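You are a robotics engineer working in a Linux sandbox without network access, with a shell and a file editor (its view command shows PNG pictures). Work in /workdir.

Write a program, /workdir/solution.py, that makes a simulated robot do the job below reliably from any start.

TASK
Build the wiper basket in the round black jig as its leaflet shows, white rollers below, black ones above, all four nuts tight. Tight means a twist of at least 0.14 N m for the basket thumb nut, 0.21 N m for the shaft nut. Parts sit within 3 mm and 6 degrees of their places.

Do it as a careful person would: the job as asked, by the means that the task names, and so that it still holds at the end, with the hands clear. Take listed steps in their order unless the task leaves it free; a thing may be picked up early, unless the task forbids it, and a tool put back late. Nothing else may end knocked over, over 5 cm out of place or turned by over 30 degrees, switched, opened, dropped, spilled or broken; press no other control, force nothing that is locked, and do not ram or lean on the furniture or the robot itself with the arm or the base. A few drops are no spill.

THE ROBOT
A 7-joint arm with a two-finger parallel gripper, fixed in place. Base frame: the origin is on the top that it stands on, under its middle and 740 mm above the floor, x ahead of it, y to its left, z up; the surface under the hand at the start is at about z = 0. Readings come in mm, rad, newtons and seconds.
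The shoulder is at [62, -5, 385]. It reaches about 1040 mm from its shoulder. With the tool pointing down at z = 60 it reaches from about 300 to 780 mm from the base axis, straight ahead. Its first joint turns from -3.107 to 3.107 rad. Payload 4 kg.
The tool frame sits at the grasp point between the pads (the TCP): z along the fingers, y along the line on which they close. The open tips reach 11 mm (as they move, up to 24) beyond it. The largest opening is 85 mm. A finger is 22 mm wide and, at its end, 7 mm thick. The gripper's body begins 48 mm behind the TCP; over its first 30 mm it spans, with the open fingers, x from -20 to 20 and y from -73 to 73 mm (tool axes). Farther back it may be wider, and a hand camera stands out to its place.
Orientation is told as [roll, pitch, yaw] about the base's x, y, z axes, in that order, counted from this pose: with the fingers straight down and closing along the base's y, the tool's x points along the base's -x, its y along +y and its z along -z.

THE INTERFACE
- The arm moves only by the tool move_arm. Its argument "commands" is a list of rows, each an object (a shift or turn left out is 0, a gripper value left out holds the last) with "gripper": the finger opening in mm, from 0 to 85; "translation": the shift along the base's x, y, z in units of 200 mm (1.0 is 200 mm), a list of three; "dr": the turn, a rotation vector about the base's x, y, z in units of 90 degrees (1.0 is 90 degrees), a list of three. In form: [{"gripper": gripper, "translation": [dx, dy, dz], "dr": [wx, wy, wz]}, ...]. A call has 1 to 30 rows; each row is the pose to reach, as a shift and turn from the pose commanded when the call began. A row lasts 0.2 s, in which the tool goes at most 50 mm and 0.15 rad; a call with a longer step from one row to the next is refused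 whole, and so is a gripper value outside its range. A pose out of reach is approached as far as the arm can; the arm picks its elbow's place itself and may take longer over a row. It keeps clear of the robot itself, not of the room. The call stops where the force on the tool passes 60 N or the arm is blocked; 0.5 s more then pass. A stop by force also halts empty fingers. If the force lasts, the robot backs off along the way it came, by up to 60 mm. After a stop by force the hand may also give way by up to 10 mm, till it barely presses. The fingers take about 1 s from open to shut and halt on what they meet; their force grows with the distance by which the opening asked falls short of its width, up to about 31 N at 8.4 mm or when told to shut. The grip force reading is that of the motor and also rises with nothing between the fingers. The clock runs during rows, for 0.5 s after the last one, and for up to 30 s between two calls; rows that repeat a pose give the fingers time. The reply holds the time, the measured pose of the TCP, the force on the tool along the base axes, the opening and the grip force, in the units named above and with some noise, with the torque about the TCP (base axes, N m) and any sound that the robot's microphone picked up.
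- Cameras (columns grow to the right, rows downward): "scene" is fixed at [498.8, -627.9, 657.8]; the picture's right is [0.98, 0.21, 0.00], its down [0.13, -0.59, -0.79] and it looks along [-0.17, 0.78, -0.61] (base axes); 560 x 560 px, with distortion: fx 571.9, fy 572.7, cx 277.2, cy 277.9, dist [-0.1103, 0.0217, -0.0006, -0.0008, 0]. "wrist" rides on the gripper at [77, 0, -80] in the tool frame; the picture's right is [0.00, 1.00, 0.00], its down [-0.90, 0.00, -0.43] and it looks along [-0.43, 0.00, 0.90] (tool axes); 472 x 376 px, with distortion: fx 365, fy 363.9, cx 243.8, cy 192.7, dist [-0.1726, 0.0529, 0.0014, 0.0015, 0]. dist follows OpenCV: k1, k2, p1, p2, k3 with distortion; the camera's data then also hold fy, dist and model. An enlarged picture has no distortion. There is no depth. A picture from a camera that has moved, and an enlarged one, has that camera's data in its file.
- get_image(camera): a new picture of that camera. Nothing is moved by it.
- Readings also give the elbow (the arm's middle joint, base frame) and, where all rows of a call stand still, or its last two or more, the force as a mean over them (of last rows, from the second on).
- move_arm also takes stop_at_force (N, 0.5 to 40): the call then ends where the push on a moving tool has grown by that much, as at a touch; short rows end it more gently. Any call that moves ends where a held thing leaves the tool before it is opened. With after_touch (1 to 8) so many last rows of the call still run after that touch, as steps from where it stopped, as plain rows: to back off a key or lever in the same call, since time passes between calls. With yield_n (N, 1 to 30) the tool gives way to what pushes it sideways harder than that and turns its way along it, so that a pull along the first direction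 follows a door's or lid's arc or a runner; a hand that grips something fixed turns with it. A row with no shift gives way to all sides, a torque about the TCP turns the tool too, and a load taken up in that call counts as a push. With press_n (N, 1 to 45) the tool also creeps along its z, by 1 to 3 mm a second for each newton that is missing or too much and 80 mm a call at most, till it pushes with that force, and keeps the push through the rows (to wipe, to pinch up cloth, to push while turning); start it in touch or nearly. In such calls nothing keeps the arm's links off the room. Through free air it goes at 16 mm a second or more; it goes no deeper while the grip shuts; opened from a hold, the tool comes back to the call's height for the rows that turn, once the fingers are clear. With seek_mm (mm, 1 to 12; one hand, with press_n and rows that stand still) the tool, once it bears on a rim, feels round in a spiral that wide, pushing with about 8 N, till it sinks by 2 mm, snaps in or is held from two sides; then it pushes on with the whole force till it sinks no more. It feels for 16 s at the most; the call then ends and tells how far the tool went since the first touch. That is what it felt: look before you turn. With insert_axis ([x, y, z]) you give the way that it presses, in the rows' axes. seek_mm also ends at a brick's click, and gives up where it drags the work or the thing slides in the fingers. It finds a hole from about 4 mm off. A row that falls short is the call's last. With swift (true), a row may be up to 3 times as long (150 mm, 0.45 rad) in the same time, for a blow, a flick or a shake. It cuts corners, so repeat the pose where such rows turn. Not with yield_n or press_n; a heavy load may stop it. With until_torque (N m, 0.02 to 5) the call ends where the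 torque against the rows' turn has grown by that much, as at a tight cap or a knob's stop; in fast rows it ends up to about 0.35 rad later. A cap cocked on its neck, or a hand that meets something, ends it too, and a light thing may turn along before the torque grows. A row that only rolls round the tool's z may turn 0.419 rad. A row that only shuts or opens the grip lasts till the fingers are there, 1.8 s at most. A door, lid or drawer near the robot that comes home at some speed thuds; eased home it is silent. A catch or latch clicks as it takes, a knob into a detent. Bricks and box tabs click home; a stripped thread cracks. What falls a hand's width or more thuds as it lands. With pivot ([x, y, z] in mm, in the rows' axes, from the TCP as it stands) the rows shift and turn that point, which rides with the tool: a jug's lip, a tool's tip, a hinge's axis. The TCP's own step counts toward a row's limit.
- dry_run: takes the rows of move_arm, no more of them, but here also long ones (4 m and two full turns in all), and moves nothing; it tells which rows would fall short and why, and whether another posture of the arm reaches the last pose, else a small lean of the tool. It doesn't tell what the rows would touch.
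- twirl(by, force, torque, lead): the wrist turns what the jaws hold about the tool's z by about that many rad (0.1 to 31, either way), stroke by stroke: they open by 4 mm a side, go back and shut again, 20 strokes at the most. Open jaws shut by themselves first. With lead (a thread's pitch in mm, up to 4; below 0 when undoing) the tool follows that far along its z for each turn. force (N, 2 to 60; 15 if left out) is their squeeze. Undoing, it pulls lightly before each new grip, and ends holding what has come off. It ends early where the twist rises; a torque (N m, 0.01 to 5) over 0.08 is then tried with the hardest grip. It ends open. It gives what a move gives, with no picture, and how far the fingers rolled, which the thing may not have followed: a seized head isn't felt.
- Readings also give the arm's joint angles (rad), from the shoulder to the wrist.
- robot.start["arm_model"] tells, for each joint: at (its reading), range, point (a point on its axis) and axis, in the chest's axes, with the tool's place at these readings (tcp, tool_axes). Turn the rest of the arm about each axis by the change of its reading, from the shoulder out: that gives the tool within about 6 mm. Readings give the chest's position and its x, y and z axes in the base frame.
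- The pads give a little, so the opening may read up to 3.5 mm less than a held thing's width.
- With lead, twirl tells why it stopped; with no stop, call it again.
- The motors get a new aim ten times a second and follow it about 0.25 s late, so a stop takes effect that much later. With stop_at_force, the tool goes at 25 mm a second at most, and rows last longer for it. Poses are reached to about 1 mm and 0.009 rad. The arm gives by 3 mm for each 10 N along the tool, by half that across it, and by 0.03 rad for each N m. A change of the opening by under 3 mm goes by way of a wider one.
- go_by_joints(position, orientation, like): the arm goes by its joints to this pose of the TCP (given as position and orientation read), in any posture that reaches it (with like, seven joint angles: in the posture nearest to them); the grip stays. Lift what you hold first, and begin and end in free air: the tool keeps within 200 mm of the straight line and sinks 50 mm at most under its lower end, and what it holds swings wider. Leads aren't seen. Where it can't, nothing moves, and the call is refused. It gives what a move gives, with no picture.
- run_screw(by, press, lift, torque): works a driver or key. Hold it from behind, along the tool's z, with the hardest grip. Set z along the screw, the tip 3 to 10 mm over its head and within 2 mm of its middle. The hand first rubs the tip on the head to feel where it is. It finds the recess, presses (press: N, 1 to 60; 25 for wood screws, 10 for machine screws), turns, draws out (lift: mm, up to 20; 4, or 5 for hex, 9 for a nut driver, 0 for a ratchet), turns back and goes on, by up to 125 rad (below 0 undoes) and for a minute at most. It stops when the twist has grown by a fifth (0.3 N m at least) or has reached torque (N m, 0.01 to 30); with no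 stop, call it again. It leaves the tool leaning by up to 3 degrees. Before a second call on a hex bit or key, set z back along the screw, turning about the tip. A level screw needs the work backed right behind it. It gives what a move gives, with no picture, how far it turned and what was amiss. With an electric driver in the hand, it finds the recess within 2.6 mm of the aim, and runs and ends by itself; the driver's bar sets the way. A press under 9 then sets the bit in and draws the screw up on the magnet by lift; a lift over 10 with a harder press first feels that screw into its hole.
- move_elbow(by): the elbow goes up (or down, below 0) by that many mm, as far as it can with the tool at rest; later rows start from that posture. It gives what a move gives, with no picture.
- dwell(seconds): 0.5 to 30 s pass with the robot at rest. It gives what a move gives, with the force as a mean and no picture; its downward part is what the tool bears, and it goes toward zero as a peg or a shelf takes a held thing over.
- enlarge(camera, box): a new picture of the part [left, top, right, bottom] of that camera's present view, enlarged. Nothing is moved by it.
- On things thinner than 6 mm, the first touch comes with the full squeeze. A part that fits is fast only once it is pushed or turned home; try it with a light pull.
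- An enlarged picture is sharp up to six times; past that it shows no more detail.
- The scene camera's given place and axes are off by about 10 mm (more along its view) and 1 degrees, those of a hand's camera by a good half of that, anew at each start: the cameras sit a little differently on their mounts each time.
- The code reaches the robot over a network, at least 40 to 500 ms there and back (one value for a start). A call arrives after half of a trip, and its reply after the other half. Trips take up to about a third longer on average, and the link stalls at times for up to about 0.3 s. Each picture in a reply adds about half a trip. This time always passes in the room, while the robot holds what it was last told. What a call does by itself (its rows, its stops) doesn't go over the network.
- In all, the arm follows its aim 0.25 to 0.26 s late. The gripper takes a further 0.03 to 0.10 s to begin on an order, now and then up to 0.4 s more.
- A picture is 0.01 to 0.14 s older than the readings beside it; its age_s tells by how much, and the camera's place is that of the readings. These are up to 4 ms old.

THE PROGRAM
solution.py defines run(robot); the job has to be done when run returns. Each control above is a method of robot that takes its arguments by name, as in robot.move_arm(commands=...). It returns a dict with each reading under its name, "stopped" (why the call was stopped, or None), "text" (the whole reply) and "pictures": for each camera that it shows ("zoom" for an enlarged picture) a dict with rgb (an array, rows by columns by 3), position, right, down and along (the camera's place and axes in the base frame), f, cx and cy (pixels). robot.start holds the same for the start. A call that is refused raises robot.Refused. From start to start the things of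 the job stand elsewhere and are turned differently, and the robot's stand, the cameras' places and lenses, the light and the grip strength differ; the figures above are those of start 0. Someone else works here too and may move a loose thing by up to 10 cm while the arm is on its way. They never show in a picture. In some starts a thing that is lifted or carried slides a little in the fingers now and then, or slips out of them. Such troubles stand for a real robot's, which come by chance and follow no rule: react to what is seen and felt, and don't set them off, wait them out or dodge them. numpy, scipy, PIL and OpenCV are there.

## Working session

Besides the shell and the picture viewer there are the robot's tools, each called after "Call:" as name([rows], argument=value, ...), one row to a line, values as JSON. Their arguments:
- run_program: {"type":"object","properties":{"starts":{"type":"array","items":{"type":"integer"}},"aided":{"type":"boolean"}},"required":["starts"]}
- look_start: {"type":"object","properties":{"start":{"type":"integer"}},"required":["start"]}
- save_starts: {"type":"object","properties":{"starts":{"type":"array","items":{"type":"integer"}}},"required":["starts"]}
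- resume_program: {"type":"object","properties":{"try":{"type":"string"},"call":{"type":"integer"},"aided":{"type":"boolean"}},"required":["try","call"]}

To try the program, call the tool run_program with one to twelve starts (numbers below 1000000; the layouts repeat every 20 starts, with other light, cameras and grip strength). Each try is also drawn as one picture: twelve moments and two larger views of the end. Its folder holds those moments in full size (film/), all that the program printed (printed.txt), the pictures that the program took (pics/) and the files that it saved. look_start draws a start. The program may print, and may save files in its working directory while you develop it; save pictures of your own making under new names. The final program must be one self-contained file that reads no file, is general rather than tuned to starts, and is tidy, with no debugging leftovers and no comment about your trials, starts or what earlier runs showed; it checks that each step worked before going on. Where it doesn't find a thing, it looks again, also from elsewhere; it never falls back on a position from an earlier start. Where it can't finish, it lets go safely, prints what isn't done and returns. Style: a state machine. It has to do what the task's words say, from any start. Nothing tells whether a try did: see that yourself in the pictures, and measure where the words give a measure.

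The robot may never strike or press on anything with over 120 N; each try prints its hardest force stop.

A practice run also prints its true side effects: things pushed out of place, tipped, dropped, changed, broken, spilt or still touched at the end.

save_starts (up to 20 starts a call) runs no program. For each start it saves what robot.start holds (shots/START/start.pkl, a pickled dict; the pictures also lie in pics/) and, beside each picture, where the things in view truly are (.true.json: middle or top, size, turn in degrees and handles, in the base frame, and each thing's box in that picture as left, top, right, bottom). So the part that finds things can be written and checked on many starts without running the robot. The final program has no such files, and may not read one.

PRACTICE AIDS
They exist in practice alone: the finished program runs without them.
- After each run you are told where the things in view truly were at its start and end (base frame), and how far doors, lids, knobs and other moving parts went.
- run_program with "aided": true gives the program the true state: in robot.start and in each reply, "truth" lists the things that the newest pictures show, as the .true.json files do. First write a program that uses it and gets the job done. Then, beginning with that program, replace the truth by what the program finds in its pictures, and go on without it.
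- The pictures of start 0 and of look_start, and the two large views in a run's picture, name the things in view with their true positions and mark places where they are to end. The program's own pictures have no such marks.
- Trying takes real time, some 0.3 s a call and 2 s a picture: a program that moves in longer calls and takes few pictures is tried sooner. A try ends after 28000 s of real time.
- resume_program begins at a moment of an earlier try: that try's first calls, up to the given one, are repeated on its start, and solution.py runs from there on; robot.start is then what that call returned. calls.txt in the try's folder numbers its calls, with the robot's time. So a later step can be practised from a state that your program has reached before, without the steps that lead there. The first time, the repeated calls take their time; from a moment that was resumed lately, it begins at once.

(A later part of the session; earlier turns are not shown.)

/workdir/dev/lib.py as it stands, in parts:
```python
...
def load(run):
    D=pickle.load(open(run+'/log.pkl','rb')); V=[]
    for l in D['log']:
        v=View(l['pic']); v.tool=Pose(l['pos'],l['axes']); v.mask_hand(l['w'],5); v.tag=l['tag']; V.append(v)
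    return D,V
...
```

Call:
run_program(starts=[7001,7102,7203,7305,7407,7509,7611,7713,7815,7917,8019,8100])

```text
start 7001: the program ran to its end; ended at 1728 s after 714 calls; force stops 0; side effects: none; picture: runs/038_start7001/film.png
truly, at the start (base frame, mm): rod cage middle [794.0, 239.0, 77.0], turned -157.0 degrees; steel spider middle [675.0, 352.0, 9.0], turned 12.0 degrees; steel spider middle [719.0, 121.0, 9.0], turned -141.0 degrees; white wiper roller middle [328.0, -110.0, 25.0], turned -51.0 degrees; white wiper roller middle [576.0, 171.0, 33.0], turned -61.0 degrees; white wiper roller middle [263.0, 183.0, 25.0], turned -52.0 degrees; black wiper roller middle [497.0, 130.0, 33.0], turned -162.0 degrees; black wiper roller middle [625.0, 116.0, 12.0], turned -119.0 degrees; black wiper roller middle [430.0, 1.0, 25.0], turned 82.0 degrees; spacer tube middle [387.0, 176.0, 19.0], turned -90.0 degrees; spreader dish middle [646.0, 38.0, 7.0], turned -117.0 degrees; basket thumb nut middle [352.0, 220.0, 8.0], turned -110.0 degrees; basket thumb nut middle [422.0, 211.0, 8.0], turned -166.0 degrees; basket thumb nut middle [510.0, 71.0, 8.0], turned -50.0 degrees; shaft nut middle [353.0, -42.0, 13.0], turned 143.0 degrees
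truly, at the end (base frame, mm): rod cage middle [552.0, 155.0, 85.0], turned -135.0 degrees; steel spider middle [547.0, 175.0, 129.0], turned -16.0 degrees; steel spider middle [552.0, 155.0, 73.0], turned -135.0 degrees; white wiper roller middle [497.0, 151.0, 38.0], turned -13.0 degrees; white wiper roller middle [578.0, 129.0, 38.0], turned -93.0 degrees; white wiper roller middle [557.0, 210.0, 38.0], turned -68.0 degrees; black wiper roller middle [557.0, 210.0, 94.0], turned -121.0 degrees; black wiper roller middle [577.0, 129.0, 94.0], turned -123.0 degrees; black wiper roller middle [498.0, 151.0, 94.0], turned -23.0 degrees; spreader dish middle [543.0, 163.0, 144.0], turned 142.0 degrees; basket thumb nut middle [497.0, 151.0, 134.0], turned -131.0 degrees; basket thumb nut middle [577.0, 129.0, 134.0], turned 144.0 degrees; basket thumb nut middle [556.0, 209.0, 134.0], turned 57.0 degrees; shaft nut middle [544.0, 163.0, 164.0], turned 112.0 degrees; roller peg stand middle [470.0, -67.0, 11.0], turned -135.0 degrees; wiper basket leaflet middle [746.0, -99.0, 133.0], turned -135.0 degrees
fitted: rod cage
fitted: white roller
fitted: white roller
fitted: white roller
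fitted: spider
fitted: spacer tube
fitted: black roller
fitted: black roller
fitted: black roller
fitted: spider
grasp: the fingers shut to 0 mm, not on the thumb nut
fitted: thumb nut
fitted: thumb nut
fitted: thumb nut
fitted: spreader dish
fitted: shaft nut
The basket is built and all four nuts are tight.

start 7102: the program ran to its end; ended at 1855 s after 651 calls; force stops 0; side effects: none; picture: runs/038_start7102/film.png
truly, at the start (base frame, mm): rod cage middle [346.0, 770.0, 77.0], turned -167.0 degrees; steel spider middle [208.0, 623.0, 9.0], turned 137.0 degrees; steel spider middle [402.0, 591.0, 9.0], turned 31.0 degrees; white wiper roller middle [307.0, 396.0, 12.0], turned -165.0 degrees; white wiper roller middle [249.0, 355.0, 25.0], turned -42.0 degrees; white wiper roller middle [221.0, 199.0, 25.0], turned -119.0 degrees; black wiper roller middle [290.0, 292.0, 25.0], turned 56.0 degrees; black wiper roller middle [271.0, 399.0, 12.0], turned -17.0 degrees; black wiper roller middle [120.0, 351.0, 25.0], turned -37.0 degrees; spacer tube middle [171.0, 214.0, 19.0], turned -2.0 degrees; spreader dish middle [417.0, 464.0, 7.0], turned -82.0 degrees; basket thumb nut middle [467.0, 353.0, 8.0], turned 19.0 degrees; basket thumb nut middle [395.0, 175.0, 8.0], turned -172.0 degrees; basket thumb nut middle [163.0, 469.0, 8.0], turned 24.0 degrees; shaft nut middle [412.0, 393.0, 13.0], turned -22.0 degrees; spare seal tin middle [520.0, 170.0, 11.0], turned -76.0 degrees
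truly, at the end (base frame, mm): rod cage middle [264.0, 490.0, 85.0], turned 149.0 degrees; steel spider middle [265.0, 489.0, 73.0], turned 149.0 degrees; steel spider middle [265.0, 510.0, 129.0], turned 29.0 degrees; white wiper roller middle [246.0, 458.0, 38.0], turned -33.0 degrees; white wiper roller middle [318.0, 499.0, 38.0], turned -65.0 degrees; white wiper roller middle [247.0, 541.0, 38.0], turned -61.0 degrees; black wiper roller middle [247.0, 542.0, 94.0], turned 105.0 degrees; black wiper roller middle [319.0, 499.0, 94.0], turned -85.0 degrees; black wiper roller middle [246.0, 458.0, 94.0], turned -45.0 degrees; spacer tube middle [271.0, 499.0, 101.0], turned 9.0 degrees; spreader dish middle [270.0, 500.0, 144.0], turned -88.0 degrees; basket thumb nut middle [247.0, 542.0, 134.0], turned -20.0 degrees; basket thumb nut middle [246.0, 459.0, 134.0], turned -175.0 degrees; basket thumb nut middle [318.0, 499.0, 134.0], turned -112.0 degrees; shaft nut middle [270.0, 500.0, 164.0], turned -46.0 degrees; roller peg stand middle [380.0, 285.0, 11.0], turned -90.0 degrees
approach: the black roller cannot be gripped where it is
fitted: rod cage
fitted: white roller
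fitted: white roller
fitted: white roller
fitted: spider
fitted: spacer tube
fitted: black roller
fitted: black roller
fitted: black roller
fitted: spider
fitted: thumb nut
fitted: thumb nut
fitted: thumb nut
fitted: spreader dish
fitted: shaft nut
The basket is built and all four nuts are tight.

start 7203: the program ran to its end; ended at 1951 s after 725 calls; force stops 0; side effects: none; picture: runs/038_start7203/film.png
truly, at the start (base frame, mm): rod cage middle [702.0, 237.0, 77.0], turned -59.0 degrees; steel spider middle [527.0, 361.0, 9.0], turned -141.0 degrees; steel spider middle [617.0, 108.0, 9.0], turned 101.0 degrees; white wiper roller middle [269.0, -173.0, 25.0], turned -70.0 degrees; white wiper roller middle [198.0, -3.0, 25.0], turned 163.0 degrees; white wiper roller middle [423.0, 123.0, 33.0], turned -102.0 degrees; black wiper roller middle [474.0, 148.0, 33.0], turned -152.0 degrees; black wiper roller middle [221.0, 222.0, 25.0], turned -131.0 degrees; black wiper roller middle [317.0, 28.0, 25.0], turned -139.0 degrees; spacer tube middle [455.0, -8.0, 19.0], turned 75.0 degrees; spreader dish middle [533.0, 7.0, 7.0], turned -48.0 degrees; basket thumb nut middle [344.0, 267.0, 8.0], turned -12.0 degrees; basket thumb nut middle [337.0, -22.0, 8.0], turned -47.0 degrees; basket thumb nut middle [539.0, 246.0, 8.0], turned 112.0 degrees; shaft nut middle [334.0, 81.0, 13.0], turned 43.0 degrees; wiper basket leaflet middle [674.0, -114.0, 133.0], turned -134.0 degrees
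truly, at the end (base frame, mm): rod cage middle [442.0, 139.0, 85.0], turned -16.0 degrees; steel spider middle [447.0, 120.0, 129.0], turned -136.0 degrees; steel spider middle [427.0, 125.0, 73.0], turned 104.0 degrees; white wiper roller middle [392.0, 117.0, 38.0], turned -22.0 degrees; white wiper roller middle [452.0, 174.0, 38.0], turned 178.0 degrees; white wiper roller middle [473.0, 94.0, 38.0], turned -135.0 degrees; black wiper roller middle [473.0, 93.0, 94.0], turned 167.0 degrees; black wiper roller middle [393.0, 117.0, 94.0], turned -173.0 degrees; black wiper roller middle [452.0, 174.0, 94.0], turned -174.0 degrees; spreader dish middle [439.0, 128.0, 144.0], turned -32.0 degrees; basket thumb nut middle [472.0, 94.0, 134.0], turned -100.0 degrees; basket thumb nut middle [452.0, 174.0, 134.0], turned 66.0 degrees; basket thumb nut middle [392.0, 116.0, 134.0], turned 103.0 degrees; shaft nut middle [439.0, 128.0, 164.0], turned 176.0 degrees; roller peg stand middle [364.0, -102.0, 11.0], turned -135.0 degrees; wiper basket leaflet middle [674.0, -114.0, 133.0], turned -134.0 degrees
fitted: rod cage
fitted: white roller
fitted: white roller
fitted: white roller
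fitted: spider
fitted: spacer tube
fitted: black roller
fitted: black roller
fitted: black roller
fitted: spider
grasp: the fingers shut to 0 mm, not on the thumb nut
fitted: thumb nut
fitted: thumb nut
fitted: thumb nut
fitted: spreader dish
fitted: shaft nut
The basket is built and all four nuts are tight.

start 7305: the program ran to its end; ended at 1750 s after 672 calls; force stops 0; side effects: none; picture: runs/038_start7305/film.png
truly, at the start (base frame, mm): rod cage middle [850.0, 252.0, 77.0], turned 76.0 degrees; steel spider middle [540.0, 422.0, 9.0], turned -18.0 degrees; steel spider middle [661.0, 251.0, 9.0], turned -136.0 degrees; white wiper roller middle [327.0, -116.0, 25.0], turned 43.0 degrees; white wiper roller middle [518.0, 74.0, 25.0], turned -45.0 degrees; white wiper roller middle [579.0, -86.0, 25.0], turned 56.0 degrees; black wiper roller middle [448.0, 38.0, 25.0], turned -72.0 degrees; black wiper roller middle [547.0, -4.0, 25.0], turned 155.0 degrees; black wiper roller middle [394.0, 243.0, 25.0], turned 144.0 degrees; spacer tube middle [453.0, 274.0, 19.0], turned -150.0 degrees; spreader dish middle [613.0, 22.0, 7.0], turned -139.0 degrees; basket thumb nut middle [430.0, 207.0, 8.0], turned -174.0 degrees; basket thumb nut middle [680.0, 74.0, 8.0], turned 119.0 degrees; basket thumb nut middle [468.0, 132.0, 8.0], turned -129.0 degrees; shaft nut middle [318.0, -5.0, 13.0], turned -64.0 degrees; roller peg stand middle [470.0, -67.0, 11.0], turned -135.0 degrees
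truly, at the end (base frame, mm): rod cage middle [533.0, 160.0, 85.0], turned 104.0 degrees; steel spider middle [548.0, 174.0, 129.0], turned -16.0 degrees; steel spider middle [552.0, 154.0, 73.0], turned -136.0 degrees; white wiper roller middle [497.0, 152.0, 38.0], turned 69.0 degrees; white wiper roller middle [577.0, 128.0, 38.0], turned 68.0 degrees; white wiper roller middle [558.0, 209.0, 38.0], turned -63.0 degrees; black wiper roller middle [578.0, 128.0, 94.0], turned -69.0 degrees; black wiper roller middle [558.0, 209.0, 94.0], turned -173.0 degrees; black wiper roller middle [498.0, 151.0, 94.0], turned 118.0 degrees; spacer tube middle [544.0, 163.0, 101.0], turned -172.0 degrees; spreader dish middle [544.0, 163.0, 144.0], turned -140.0 degrees; basket thumb nut middle [578.0, 128.0, 134.0], turned 38.0 degrees; basket thumb nut middle [498.0, 151.0, 134.0], turned 29.0 degrees; basket thumb nut middle [557.0, 209.0, 134.0], turned -18.0 degrees; shaft nut middle [544.0, 163.0, 164.0], turned -74.0 degrees; wiper basket leaflet middle [777.0, -70.0, 133.0], turned -135.0 degrees
fitted: rod cage
fitted: white roller
fitted: white roller
fitted: white roller
fitted: spider
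fitted: spacer tube
fitted: black roller
fitted: black roller
judge_grip: the black roller has slipped out of the fingers
the black roller has fallen
fitted: black roller
fitted: spider
fitted: thumb nut
fitted: thumb nut
fitted: thumb nut
fitted: spreader dish
fitted: shaft nut
The basket is built and all four nuts are tight.

start 7407: the program ran to its end; ended at 1753 s after 665 calls; force stops 0; side effects: none; picture: runs/038_start7407/film.png
truly, at the start (base frame, mm): rod cage middle [415.0, 763.0, 77.0], turned -153.0 degrees; steel spider middle [236.0, 623.0, 9.0], turned -12.0 degrees; steel spider middle [403.0, 596.0, 9.0], turned 96.0 degrees; white wiper roller middle [186.0, 257.0, 25.0], turned 103.0 degrees; white wiper roller middle [315.0, 142.0, 25.0], turned 179.0 degrees; white wiper roller middle [176.0, 460.0, 12.0], turned -65.0 degrees; black wiper roller middle [260.0, 493.0, 33.0], turned -142.0 degrees; black wiper roller middle [454.0, 448.0, 25.0], turned -132.0 degrees; black wiper roller middle [379.0, 432.0, 25.0], turned 43.0 degrees; spacer tube middle [310.0, 395.0, 19.0], turned -27.0 degrees; spreader dish middle [229.0, 363.0, 7.0], turned -162.0 degrees; basket thumb nut middle [121.0, 354.0, 8.0], turned -17.0 degrees; basket thumb nut middle [400.0, 161.0, 8.0], turned 173.0 degrees; basket thumb nut middle [475.0, 256.0, 8.0], turned 134.0 degrees; shaft nut middle [279.0, 259.0, 13.0], turned -8.0 degrees; amber vial middle [396.0, 71.0, 32.0], turned -90.0 degrees
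truly, at the end (base frame, mm): rod cage middle [264.0, 490.0, 85.0], turned 149.0 degrees; steel spider middle [264.0, 510.0, 73.0], turned 29.0 degrees; steel spider middle [264.0, 490.0, 129.0], turned 149.0 degrees; white wiper roller middle [247.0, 542.0, 38.0], turned 123.0 degrees; white wiper roller middle [245.0, 459.0, 38.0], turned -163.0 degrees; white wiper roller middle [318.0, 499.0, 38.0], turned 37.0 degrees; black wiper roller middle [247.0, 542.0, 94.0], turned -129.0 degrees; black wiper roller middle [246.0, 459.0, 94.0], turned 133.0 degrees; black wiper roller middle [318.0, 499.0, 94.0], turned -18.0 degrees; spreader dish middle [270.0, 500.0, 144.0], turned -144.0 degrees; basket thumb nut middle [318.0, 499.0, 134.0], turned -114.0 degrees; basket thumb nut middle [245.0, 459.0, 134.0], turned 167.0 degrees; basket thumb nut middle [247.0, 542.0, 134.0], turned -107.0 degrees; shaft nut middle [270.0, 500.0, 164.0], turned -12.0 degrees; roller peg stand middle [380.0, 285.0, 11.0], turned -90.0 degrees; wiper basket leaflet middle [608.0, 502.0, 133.0], turned -92.0 degrees
fitted: rod cage
fitted: white roller
fitted: white roller
fitted: white roller
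fitted: spider
fitted: spacer tube
fitted: black roller
fitted: black roller
fitted: black roller
fitted: spider
grasp: the fingers shut to 0 mm, not on the thumb nut
fitted: thumb nut
fitted: thumb nut
fitted: thumb nut
fitted: spreader dish
fitted: shaft nut
The basket is built and all four nuts are tight.

start 7509: the program ran to its end; ended at 1737 s after 646 calls; force stops 0; side effects: none; picture: runs/038_start7509/film.png
truly, at the start (base frame, mm): rod cage middle [754.0, 285.0, 77.0], turned -150.0 degrees; steel spider middle [584.0, 428.0, 9.0], turned -64.0 degrees; steel spider middle [454.0, 354.0, 9.0], turned 147.0 degrees; white wiper roller middle [293.0, -2.0, 25.0], turned 146.0 degrees; white wiper roller middle [299.0, -120.0, 25.0], turned -49.0 degrees; white wiper roller middle [545.0, 233.0, 25.0], turned -35.0 degrees; black wiper roller middle [487.0, 204.0, 33.0], turned 148.0 degrees; black wiper roller middle [227.0, 209.0, 25.0], turned -36.0 degrees; black wiper roller middle [470.0, 111.0, 34.0], turned -130.0 degrees; spacer tube middle [287.0, 229.0, 19.0], turned 147.0 degrees; spreader dish middle [580.0, 51.0, 7.0], turned -135.0 degrees; basket thumb nut middle [317.0, 70.0, 8.0], turned 104.0 degrees; basket thumb nut middle [571.0, 193.0, 8.0], turned 101.0 degrees; basket thumb nut middle [351.0, 246.0, 8.0], turned -118.0 degrees; shaft nut middle [398.0, 50.0, 13.0], turned 55.0 degrees; wiper basket leaflet middle [696.0, -82.0, 133.0], turned -134.0 degrees
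truly, at the end (base frame, mm): rod cage middle [482.0, 154.0, 85.0], turned -136.0 degrees; steel spider middle [477.0, 174.0, 129.0], turned -17.0 degrees; steel spider middle [462.0, 160.0, 73.0], turned 104.0 degrees; white wiper roller middle [488.0, 209.0, 38.0], turned 164.0 degrees; white wiper roller middle [428.0, 151.0, 38.0], turned 24.0 degrees; white wiper roller middle [507.0, 128.0, 38.0], turned -66.0 degrees; black wiper roller middle [487.0, 209.0, 94.0], turned 168.0 degrees; black wiper roller middle [427.0, 151.0, 94.0], turned -59.0 degrees; black wiper roller middle [507.0, 128.0, 94.0], turned -151.0 degrees; spreader dish middle [474.0, 163.0, 144.0], turned 148.0 degrees; basket thumb nut middle [427.0, 151.0, 134.0], turned 104.0 degrees; basket thumb nut middle [507.0, 128.0, 134.0], turned 34.0 degrees; basket thumb nut middle [487.0, 209.0, 134.0], turned -84.0 degrees; shaft nut middle [474.0, 163.0, 164.0], turned 84.0 degrees; roller peg stand middle [400.0, -67.0, 11.0], turned -135.0 degrees; wiper basket leaflet middle [696.0, -82.0, 133.0], turned -134.0 degrees
fitted: rod cage
fitted: white roller
fitted: white roller
fitted: white roller
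fitted: spider
fitted: spacer tube
fitted: black roller
fitted: black roller
fitted: black roller
fitted: spider
fitted: thumb nut
fitted: thumb nut
fitted: thumb nut
fitted: spreader dish
fitted: shaft nut
The basket is built and all four nuts are tight.

start 7611: the program ran to its end; ended at 1748 s after 741 calls; force stops 0; side effects: none; picture: runs/038_start7611/film.png
truly, at the start (base frame, mm): rod cage middle [816.0, 287.0, 77.0], turned 58.0 degrees; steel spider middle [571.0, 273.0, 9.0], turned -15.0 degrees; steel spider middle [722.0, 142.0, 9.0], turned -135.0 degrees; white wiper roller middle [268.0, 188.0, 25.0], turned 92.0 degrees; white wiper roller middle [484.0, 160.0, 33.0], turned 66.0 degrees; white wiper roller middle [371.0, 162.0, 25.0], turned 100.0 degrees; black wiper roller middle [305.0, -27.0, 25.0], turned 140.0 degrees; black wiper roller middle [439.0, -187.0, 25.0], turned 176.0 degrees; black wiper roller middle [585.0, -42.0, 25.0], turned -128.0 degrees; spacer tube middle [283.0, 111.0, 19.0], turned -53.0 degrees; spreader dish middle [571.0, 50.0, 7.0], turned 46.0 degrees; basket thumb nut middle [382.0, 70.0, 8.0], turned -29.0 degrees; basket thumb nut middle [628.0, 96.0, 8.0], turned 88.0 degrees; basket thumb nut middle [416.0, 129.0, 8.0], turned -175.0 degrees; shaft nut middle [425.0, 242.0, 13.0], turned 112.0 degrees; roller peg stand middle [470.0, -67.0, 11.0], turned -135.0 degrees
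truly, at the end (base frame, mm): rod cage middle [533.0, 160.0, 85.0], turned 104.0 degrees; steel spider middle [548.0, 174.0, 73.0], turned -17.0 degrees; steel spider middle [552.0, 154.0, 129.0], turned -137.0 degrees; white wiper roller middle [497.0, 152.0, 38.0], turned 122.0 degrees; white wiper roller middle [578.0, 129.0, 38.0], turned 47.0 degrees; white wiper roller middle [558.0, 209.0, 38.0], turned 106.0 degrees; black wiper roller middle [558.0, 209.0, 94.0], turned -172.0 degrees; black wiper roller middle [498.0, 151.0, 94.0], turned -155.0 degrees; black wiper roller middle [577.0, 128.0, 94.0], turned 114.0 degrees; spacer tube middle [545.0, 163.0, 101.0], turned -50.0 degrees; spreader dish middle [545.0, 163.0, 144.0], turned -12.0 degrees; basket thumb nut middle [498.0, 151.0, 134.0], turned -28.0 degrees; basket thumb nut middle [558.0, 209.0, 134.0], turned 158.0 degrees; basket thumb nut middle [578.0, 128.0, 134.0], turned 155.0 degrees; shaft nut middle [544.0, 163.0, 164.0], turned 62.0 degrees; roller peg stand middle [470.0, -67.0, 11.0], turned -135.0 degrees
fitted: rod cage
fitted: white roller
fitted: white roller
fitted: white roller
fitted: spider
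fitted: spacer tube
fitted: black roller
fitted: black roller
fitted: black roller
fitted: spider
fitted: thumb nut
fitted: thumb nut
fitted: thumb nut
fitted: spreader dish
grasp: the fingers shut to 0 mm, not on the shaft nut
fitted: shaft nut
The basket is built and all four nuts are tight.

start 7713: the program ran to its end; ended at 1610 s after 618 calls; force stops 0; side effects: none; picture: runs/038_start7713/film.png
truly, at the start (base frame, mm): rod cage middle [852.0, 343.0, 77.0], turned -103.0 degrees; steel spider middle [486.0, 407.0, 9.0], turned -118.0 degrees; steel spider middle [757.0, 218.0, 9.0], turned 47.0 degrees; white wiper roller middle [526.0, -94.0, 25.0], turned -145.0 degrees; white wiper roller middle [338.0, 252.0, 25.0], turned -150.0 degrees; white wiper roller middle [523.0, 135.0, 12.0], turned 166.0 degrees; black wiper roller middle [420.0, 128.0, 25.0], turned 45.0 degrees; black wiper roller middle [451.0, 95.0, 25.0], turned 26.0 degrees; black wiper roller middle [615.0, 346.0, 25.0], turned 64.0 degrees; spacer tube middle [433.0, -112.0, 19.0], turned 70.0 degrees; spreader dish middle [589.0, 71.0, 7.0], turned -156.0 degrees; basket thumb nut middle [292.0, 100.0, 8.0], turned 49.0 degrees; basket thumb nut middle [666.0, 299.0, 8.0], turned -169.0 degrees; basket thumb nut middle [340.0, 11.0, 8.0], turned -104.0 degrees; shaft nut middle [324.0, 320.0, 13.0], turned 85.0 degrees; lint-free wipe carton middle [562.0, -279.0, 40.0], turned -141.0 degrees
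truly, at the end (base frame, mm): rod cage middle [553.0, 225.0, 85.0], turned -136.0 degrees; steel spider middle [553.0, 225.0, 73.0], turned -137.0 degrees; steel spider middle [533.0, 231.0, 129.0], turned 103.0 degrees; white wiper roller middle [498.0, 222.0, 38.0], turned -139.0 degrees; white wiper roller middle [558.0, 280.0, 38.0], turned -171.0 degrees; white wiper roller middle [577.0, 199.0, 38.0], turned -147.0 degrees; black wiper roller middle [558.0, 280.0, 94.0], turned 117.0 degrees; black wiper roller middle [498.0, 222.0, 94.0], turned 89.0 degrees; black wiper roller middle [578.0, 199.0, 94.0], turned 27.0 degrees; spacer tube middle [544.0, 233.0, 101.0], turned 116.0 degrees; spreader dish middle [545.0, 234.0, 144.0], turned -129.0 degrees; basket thumb nut middle [558.0, 280.0, 134.0], turned 96.0 degrees; basket thumb nut middle [578.0, 199.0, 134.0], turned 119.0 degrees; basket thumb nut middle [498.0, 222.0, 134.0], turned -118.0 degrees; shaft nut middle [544.0, 234.0, 164.0], turned 36.0 degrees; wiper basket leaflet middle [777.0, 1.0, 133.0], turned -135.0 degrees
fitted: rod cage
fitted: white roller
fitted: white roller
fitted: white roller
fitted: spider
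fitted: spacer tube
fitted: black roller
fitted: black roller
fitted: black roller
fitted: spider
fitted: thumb nut
fitted: thumb nut
fitted: thumb nut
fitted: spreader dish
fitted: shaft nut
The basket is built and all four nuts are tight.

start 7815: the program ran to its end; ended at 1651 s after 670 calls; force stops 0; side effects: none; picture: runs/038_start7815/film.png
truly, at the start (base frame, mm): rod cage middle [406.0, 747.0, 77.0], turned 52.0 degrees; steel spider middle [152.0, 596.0, 9.0], turned 63.0 degrees; steel spider middle [316.0, 544.0, 9.0], turned 68.0 degrees; white wiper roller middle [391.0, 325.0, 25.0], turned -79.0 degrees; white wiper roller middle [197.0, 482.0, 25.0], turned 26.0 degrees; white wiper roller middle [295.0, 134.0, 25.0], turned -62.0 degrees; black wiper roller middle [441.0, 40.0, 25.0], turned 123.0 degrees; black wiper roller middle [303.0, 36.0, 25.0], turned 47.0 degrees; black wiper roller middle [443.0, 136.0, 25.0], turned 40.0 degrees; spacer tube middle [350.0, 83.0, 19.0], turned -153.0 degrees; spreader dish middle [411.0, 405.0, 7.0], turned -15.0 degrees; basket thumb nut middle [170.0, 352.0, 8.0], turned -117.0 degrees; basket thumb nut middle [289.0, 316.0, 8.0], turned 44.0 degrees; basket thumb nut middle [270.0, 215.0, 8.0], turned 176.0 degrees; shaft nut middle [205.0, 298.0, 13.0], turned 34.0 degrees; wiper basket leaflet middle [598.0, 396.0, 133.0], turned -90.0 degrees
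truly, at the end (base frame, mm): rod cage middle [264.0, 410.0, 85.0], turned 29.0 degrees; steel spider middle [264.0, 411.0, 129.0], turned 28.0 degrees; steel spider middle [264.0, 411.0, 73.0], turned 28.0 degrees; white wiper roller middle [246.0, 443.0, 38.0], turned -53.0 degrees; white wiper roller middle [319.0, 399.0, 38.0], turned -66.0 degrees; white wiper roller middle [245.0, 359.0, 38.0], turned 58.0 degrees; black wiper roller middle [245.0, 360.0, 94.0], turned 131.0 degrees; black wiper roller middle [247.0, 443.0, 94.0], turned 41.0 degrees; black wiper roller middle [318.0, 400.0, 94.0], turned 75.0 degrees; spreader dish middle [270.0, 400.0, 144.0], turned -5.0 degrees; basket thumb nut middle [318.0, 399.0, 134.0], turned 86.0 degrees; basket thumb nut middle [247.0, 442.0, 134.0], turned -170.0 degrees; basket thumb nut middle [245.0, 359.0, 134.0], turned -160.0 degrees; shaft nut middle [270.0, 400.0, 164.0], turned -21.0 degrees; wiper basket leaflet middle [598.0, 396.0, 133.0], turned -90.0 degrees; roller peg stand middle [380.0, 185.0, 11.0], turned -90.0 degrees
fitted: rod cage
fitted: white roller
fitted: white roller
fitted: white roller
fitted: spider
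fitted: spacer tube
fitted: black roller
fitted: black roller
fitted: black roller
fitted: spider
fitted: thumb nut
fitted: thumb nut
fitted: thumb nut
fitted: spreader dish
fitted: shaft nut
The basket is built and all four nuts are tight.

start 7917: the program ran to its end; ended at 1859 s after 666 calls; force stops 0; side effects: none; picture: runs/038_start7917/film.png
truly, at the start (base frame, mm): rod cage middle [890.0, 310.0, 77.0], turned -63.0 degrees; steel spider middle [762.0, 386.0, 9.0], turned -157.0 degrees; steel spider middle [766.0, 202.0, 9.0], turned -143.0 degrees; white wiper roller middle [328.0, 132.0, 25.0], turned 35.0 degrees; white wiper roller middle [680.0, 300.0, 25.0], turned 22.0 degrees; white wiper roller middle [609.0, 205.0, 33.0], turned 33.0 degrees; black wiper roller middle [615.0, 353.0, 25.0], turned -92.0 degrees; black wiper roller middle [413.0, 167.0, 25.0], turned -145.0 degrees; black wiper roller middle [482.0, 228.0, 25.0], turned -81.0 degrees; spacer tube middle [500.0, 166.0, 19.0], turned 140.0 degrees; spreader dish middle [653.0, 73.0, 7.0], turned -132.0 degrees; basket thumb nut middle [621.0, 134.0, 8.0], turned -147.0 degrees; basket thumb nut middle [464.0, 93.0, 8.0], turned 157.0 degrees; basket thumb nut middle [441.0, -108.0, 8.0], turned 146.0 degrees; shaft nut middle [439.0, -33.0, 13.0], turned 51.0 degrees
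truly, at the end (base frame, mm): rod cage middle [618.0, 245.0, 85.0], turned -16.0 degrees; steel spider middle [623.0, 225.0, 129.0], turned -137.0 degrees; steel spider middle [624.0, 225.0, 73.0], turned -136.0 degrees; white wiper roller middle [568.0, 222.0, 38.0], turned 71.0 degrees; white wiper roller middle [649.0, 200.0, 38.0], turned -17.0 degrees; white wiper roller middle [629.0, 280.0, 38.0], turned 40.0 degrees; black wiper roller middle [649.0, 199.0, 94.0], turned -179.0 degrees; black wiper roller middle [569.0, 222.0, 94.0], turned -140.0 degrees; black wiper roller middle [628.0, 279.0, 94.0], turned -66.0 degrees; spreader dish middle [615.0, 234.0, 144.0], turned -124.0 degrees; basket thumb nut middle [648.0, 199.0, 134.0], turned 128.0 degrees; basket thumb nut middle [628.0, 280.0, 134.0], turned -142.0 degrees; basket thumb nut middle [568.0, 222.0, 134.0], turned 132.0 degrees; shaft nut middle [615.0, 234.0, 164.0], turned -2.0 degrees; roller peg stand middle [541.0, 4.0, 11.0], turned -135.0 degrees; wiper basket leaflet middle [828.0, -26.0, 133.0], turned -132.0 degrees
fitted: rod cage
fitted: white roller
fitted: white roller
fitted: white roller
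fitted: spider
fitted: spacer tube
fitted: black roller
fitted: black roller
fitted: black roller
fitted: spider
fitted: thumb nut
fitted: thumb nut
fitted: thumb nut
fitted: spreader dish
fitted: shaft nut
The basket is built and all four nuts are tight.

start 8019: the program ran to its end; ended at 1779 s after 634 calls; force stops 0; side effects: none; picture: runs/038_start8019/film.png
truly, at the start (base frame, mm): rod cage middle [774.0, 254.0, 77.0], turned -128.0 degrees; steel spider middle [520.0, 356.0, 9.0], turned -146.0 degrees; steel spider middle [685.0, 150.0, 9.0], turned -126.0 degrees; white wiper roller middle [346.0, 16.0, 25.0], turned -90.0 degrees; white wiper roller middle [380.0, 51.0, 25.0], turned 138.0 degrees; white wiper roller middle [463.0, -60.0, 33.0], turned 27.0 degrees; black wiper roller middle [258.0, -128.0, 25.0], turned 75.0 degrees; black wiper roller middle [559.0, 244.0, 25.0], turned -52.0 degrees; black wiper roller middle [333.0, -148.0, 25.0], turned 148.0 degrees; spacer tube middle [437.0, -137.0, 19.0], turned 40.0 degrees; spreader dish middle [550.0, 45.0, 7.0], turned -65.0 degrees; basket thumb nut middle [589.0, 299.0, 8.0], turned -46.0 degrees; basket thumb nut middle [440.0, 275.0, 8.0], turned 123.0 degrees; basket thumb nut middle [219.0, 109.0, 8.0], turned -139.0 degrees; shaft nut middle [395.0, 216.0, 13.0], turned -130.0 degrees; roller peg stand middle [400.0, -67.0, 11.0], turned -135.0 degrees
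truly, at the end (base frame, mm): rod cage middle [482.0, 154.0, 85.0], turned -136.0 degrees; steel spider middle [482.0, 154.0, 129.0], turned -137.0 degrees; steel spider middle [482.0, 155.0, 73.0], turned -137.0 degrees; white wiper roller middle [487.0, 210.0, 38.0], turned -168.0 degrees; white wiper roller middle [507.0, 128.0, 38.0], turned -107.0 degrees; white wiper roller middle [427.0, 152.0, 38.0], turned 97.0 degrees; black wiper roller middle [427.0, 152.0, 94.0], turned 50.0 degrees; black wiper roller middle [507.0, 128.0, 94.0], turned -130.0 degrees; black wiper roller middle [488.0, 209.0, 94.0], turned -57.0 degrees; spreader dish middle [473.0, 163.0, 144.0], turned 54.0 degrees; basket thumb nut middle [487.0, 209.0, 134.0], turned -1.0 degrees; basket thumb nut middle [507.0, 128.0, 134.0], turned 100.0 degrees; basket thumb nut middle [427.0, 151.0, 134.0], turned -152.0 degrees; shaft nut middle [474.0, 163.0, 164.0], turned 89.0 degrees; roller peg stand middle [400.0, -67.0, 11.0], turned -135.0 degrees; wiper basket leaflet middle [698.0, -95.0, 133.0], turned -136.0 degrees
fitted: rod cage
fitted: white roller
fitted: white roller
fitted: white roller
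fitted: spider
fitted: spacer tube
fitted: black roller
fitted: black roller
fitted: black roller
fitted: spider
fitted: thumb nut
fitted: thumb nut
fitted: thumb nut
fitted: spreader dish
fitted: shaft nut
The basket is built and all four nuts are tight.

start 8100: the program ran to its end; ended at 2005 s after 788 calls; force stops 0; side effects: none; picture: runs/038_start8100/film.png
truly, at the start (base frame, mm): rod cage middle [170.0, 320.0, 77.0], turned 156.0 degrees; steel spider middle [181.0, 107.0, 9.0], turned 130.0 degrees; steel spider middle [284.0, 219.0, 9.0], turned -77.0 degrees; white wiper roller middle [581.0, -160.0, 25.0], turned 26.0 degrees; white wiper roller middle [448.0, -87.0, 25.0], turned 50.0 degrees; white wiper roller middle [352.0, -225.0, 25.0], turned 58.0 degrees; black wiper roller middle [412.0, -19.0, 25.0], turned 111.0 degrees; black wiper roller middle [643.0, 23.0, 25.0], turned -17.0 degrees; black wiper roller middle [398.0, 132.0, 25.0], turned -124.0 degrees; spacer tube middle [435.0, 76.0, 19.0], turned 40.0 degrees; spreader dish middle [451.0, 172.0, 7.0], turned 120.0 degrees; basket thumb nut middle [333.0, 132.0, 8.0], turned -61.0 degrees; basket thumb nut middle [407.0, -139.0, 8.0], turned -140.0 degrees; basket thumb nut middle [324.0, -124.0, 8.0], turned 166.0 degrees; shaft nut middle [281.0, -77.0, 13.0], turned -34.0 degrees; wiper basket leaflet middle [587.0, 274.0, 133.0], turned -43.0 degrees
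truly, at the end (base frame, mm): rod cage middle [321.0, 53.0, 85.0], turned 74.0 degrees; steel spider middle [321.0, 53.0, 73.0], turned 74.0 degrees; steel spider middle [335.0, 38.0, 129.0], turned -167.0 degrees; white wiper roller middle [343.0, 3.0, 38.0], turned 107.0 degrees; white wiper roller middle [367.0, 83.0, 38.0], turned 85.0 degrees; white wiper roller middle [286.0, 63.0, 38.0], turned 115.0 degrees; black wiper roller middle [367.0, 82.0, 94.0], turned 116.0 degrees; black wiper roller middle [344.0, 3.0, 94.0], turned -92.0 degrees; black wiper roller middle [287.0, 63.0, 94.0], turned -160.0 degrees; spreader dish middle [332.0, 49.0, 144.0], turned -132.0 degrees; basket thumb nut middle [367.0, 83.0, 134.0], turned -112.0 degrees; basket thumb nut middle [344.0, 3.0, 134.0], turned 167.0 degrees; basket thumb nut middle [286.0, 63.0, 134.0], turned 176.0 degrees; shaft nut middle [332.0, 50.0, 164.0], turned 14.0 degrees; roller peg stand middle [562.0, -25.0, 11.0], turned -45.0 degrees; wiper basket leaflet middle [587.0, 274.0, 133.0], turned -43.0 degrees
fitted: rod cage
fitted: white roller
fitted: white roller
align: the arm did not get there (stopped in row 11: the held thing left the tool; the commanded pose is now the measured one)
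the white roller has fallen
fitted: white roller
fitted: spider
fitted: spacer tube
fitted: black roller
fitted: black roller
fitted: black roller
fitted: spider
judge_grip: the thumb nut has slipped out of the fingers
the thumb nut has fallen
fitted: thumb nut
fitted: thumb nut
fitted: thumb nut
fitted: spreader dish
fitted: shaft nut
The basket is built and all four nuts are tight.
```

```bash
cd /workdir; wc -l solution.py; cmp solution.py runs/038_start7001/solution.py && echo same; ls runs/038_start7001 runs/038_start7001/film; ls runs/038_start7001/pics | wc -l; ls runs/038_start7001/pics | tail -8
```

```text
1819 solution.py
same
runs/038_start7001:
calls.txt
film
film.png
pics
printed.txt
solution.py

runs/038_start7001/film:
00_0s.png
01_78s.png
02_117s.png
03_188s.png
04_266s.png
05_420s.png
06_585s.png
07_859s.png
08_1007s.png
09_1254s.png
10_1477s.png
11_1728s.png
230
702_wrist.json
702_wrist.png
708_wrist.json
708_wrist.png
712_wrist.json
712_wrist.png
717_wrist.json
717_wrist.png
```

View /workdir/runs/038_start8100/film.png

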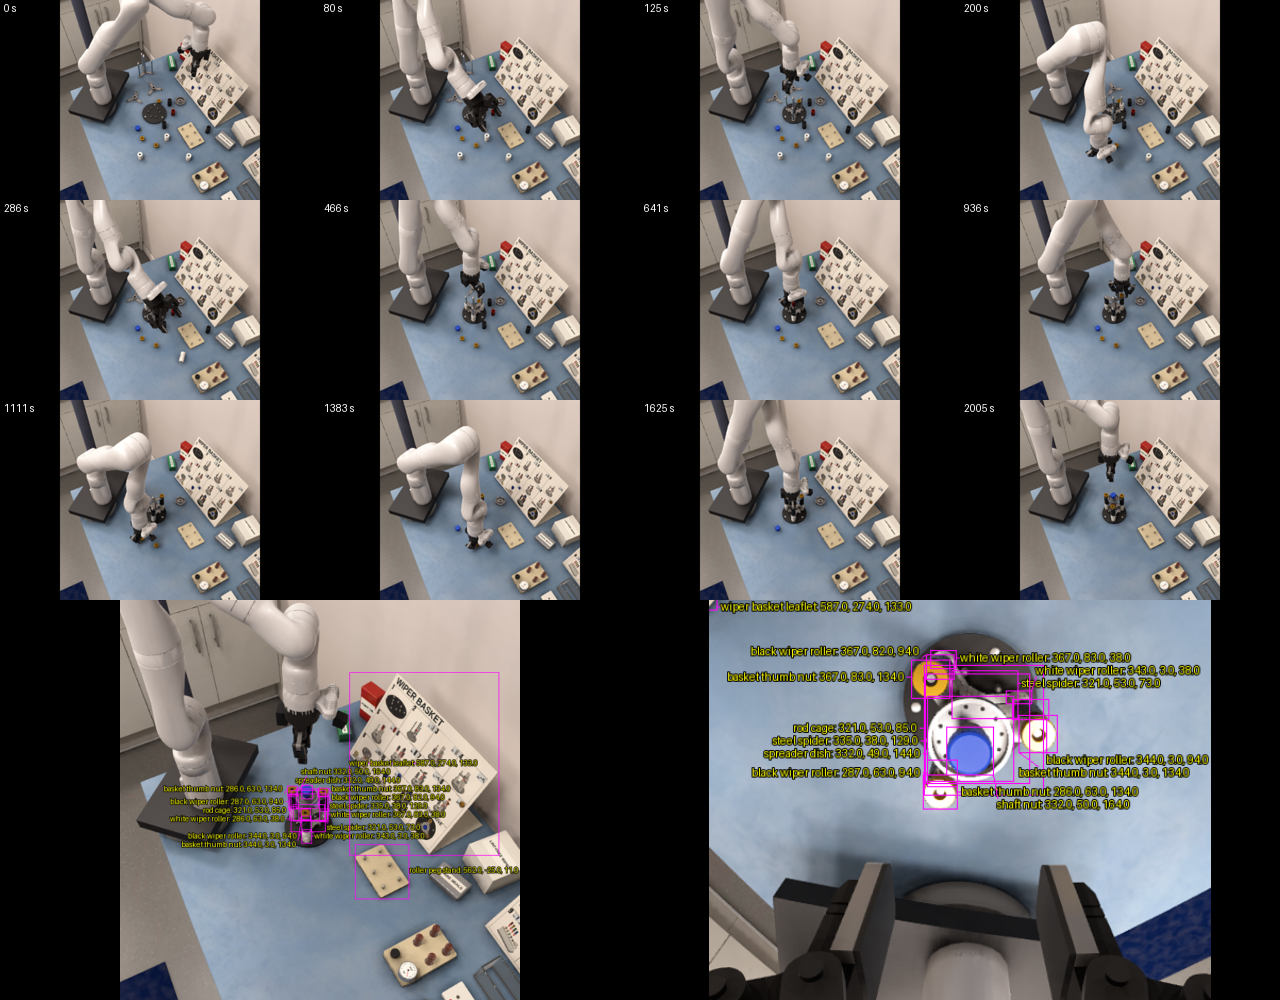

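```bash
cd /workdir && cat > dev/t23.py <<'EOF'
import glob, json, sys, re, cv2, numpy as np
ims=[]
for run in sorted(glob.glob('runs/%s_*'%sys.argv[1])):
    calls=[l.split() for l in open(run+'/calls.txt')]
    first=min(int(c[0]) for c in calls if c[-1]=='twirl')
    pics=sorted((int(re.match(r'(\d+)',f.split('/')[-1])[1]),f) for f in glob.glob(run+'/pics/*wrist.png'))
    last=json.load(open(pics[-1][1][:-3]+'json')); J=np.array(last['position'])[:2]
    # views from over the jig, before the first nut
    near=[f for n,f in pics if n<first and np.linalg.norm(np.array(json.load(open(f[:-3]+'json'))['position'])[:2]-J)<190 and json.load(open(f[:-3]+'json'))['position'][2]>270]
    def red(f):
        im=cv2.imread(f).astype(float)[40:300,90:400]; b,g,r=im[...,0],im[...,1],im[...,2]
        return ((r>1.7*g)&(r>1.5*b)&(r>50)).sum()
    f=max(near[-14:],key=red)
    im=cv2.imread(f)[10:310,70:420].copy(); cv2.putText(im,run.split('start')[1]+' '+f.split('/')[-1][:3],(4,18),0,0.6,(0,255,255),2); ims.append(im)
while len(ims)%4: ims.append(ims[0]*0)
cv2.imwrite('pics/a.png',np.vstack([np.hstack(ims[i:i+4]) for i in range(0,len(ims),4)]))
EOF
python3 dev/t23.py 038
```

```text
(no output)
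```

View /workdir/pics/a.png

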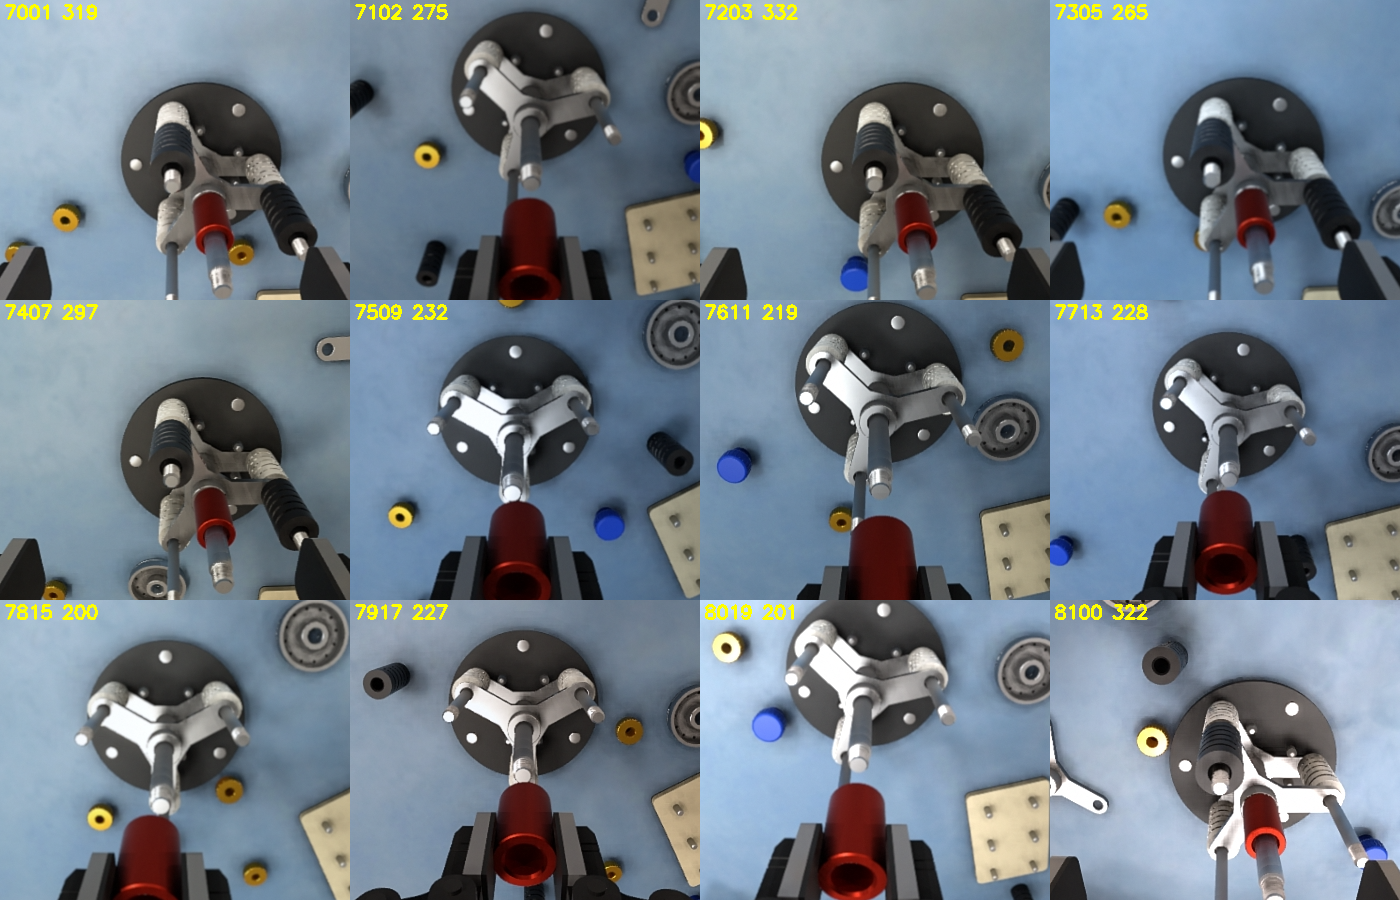

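```bash
cd /workdir && sed -i 's/near\[-14:\]/near[-9:]/' dev/t23.py && python3 dev/t23.py 038
```

```text
(no output)
```

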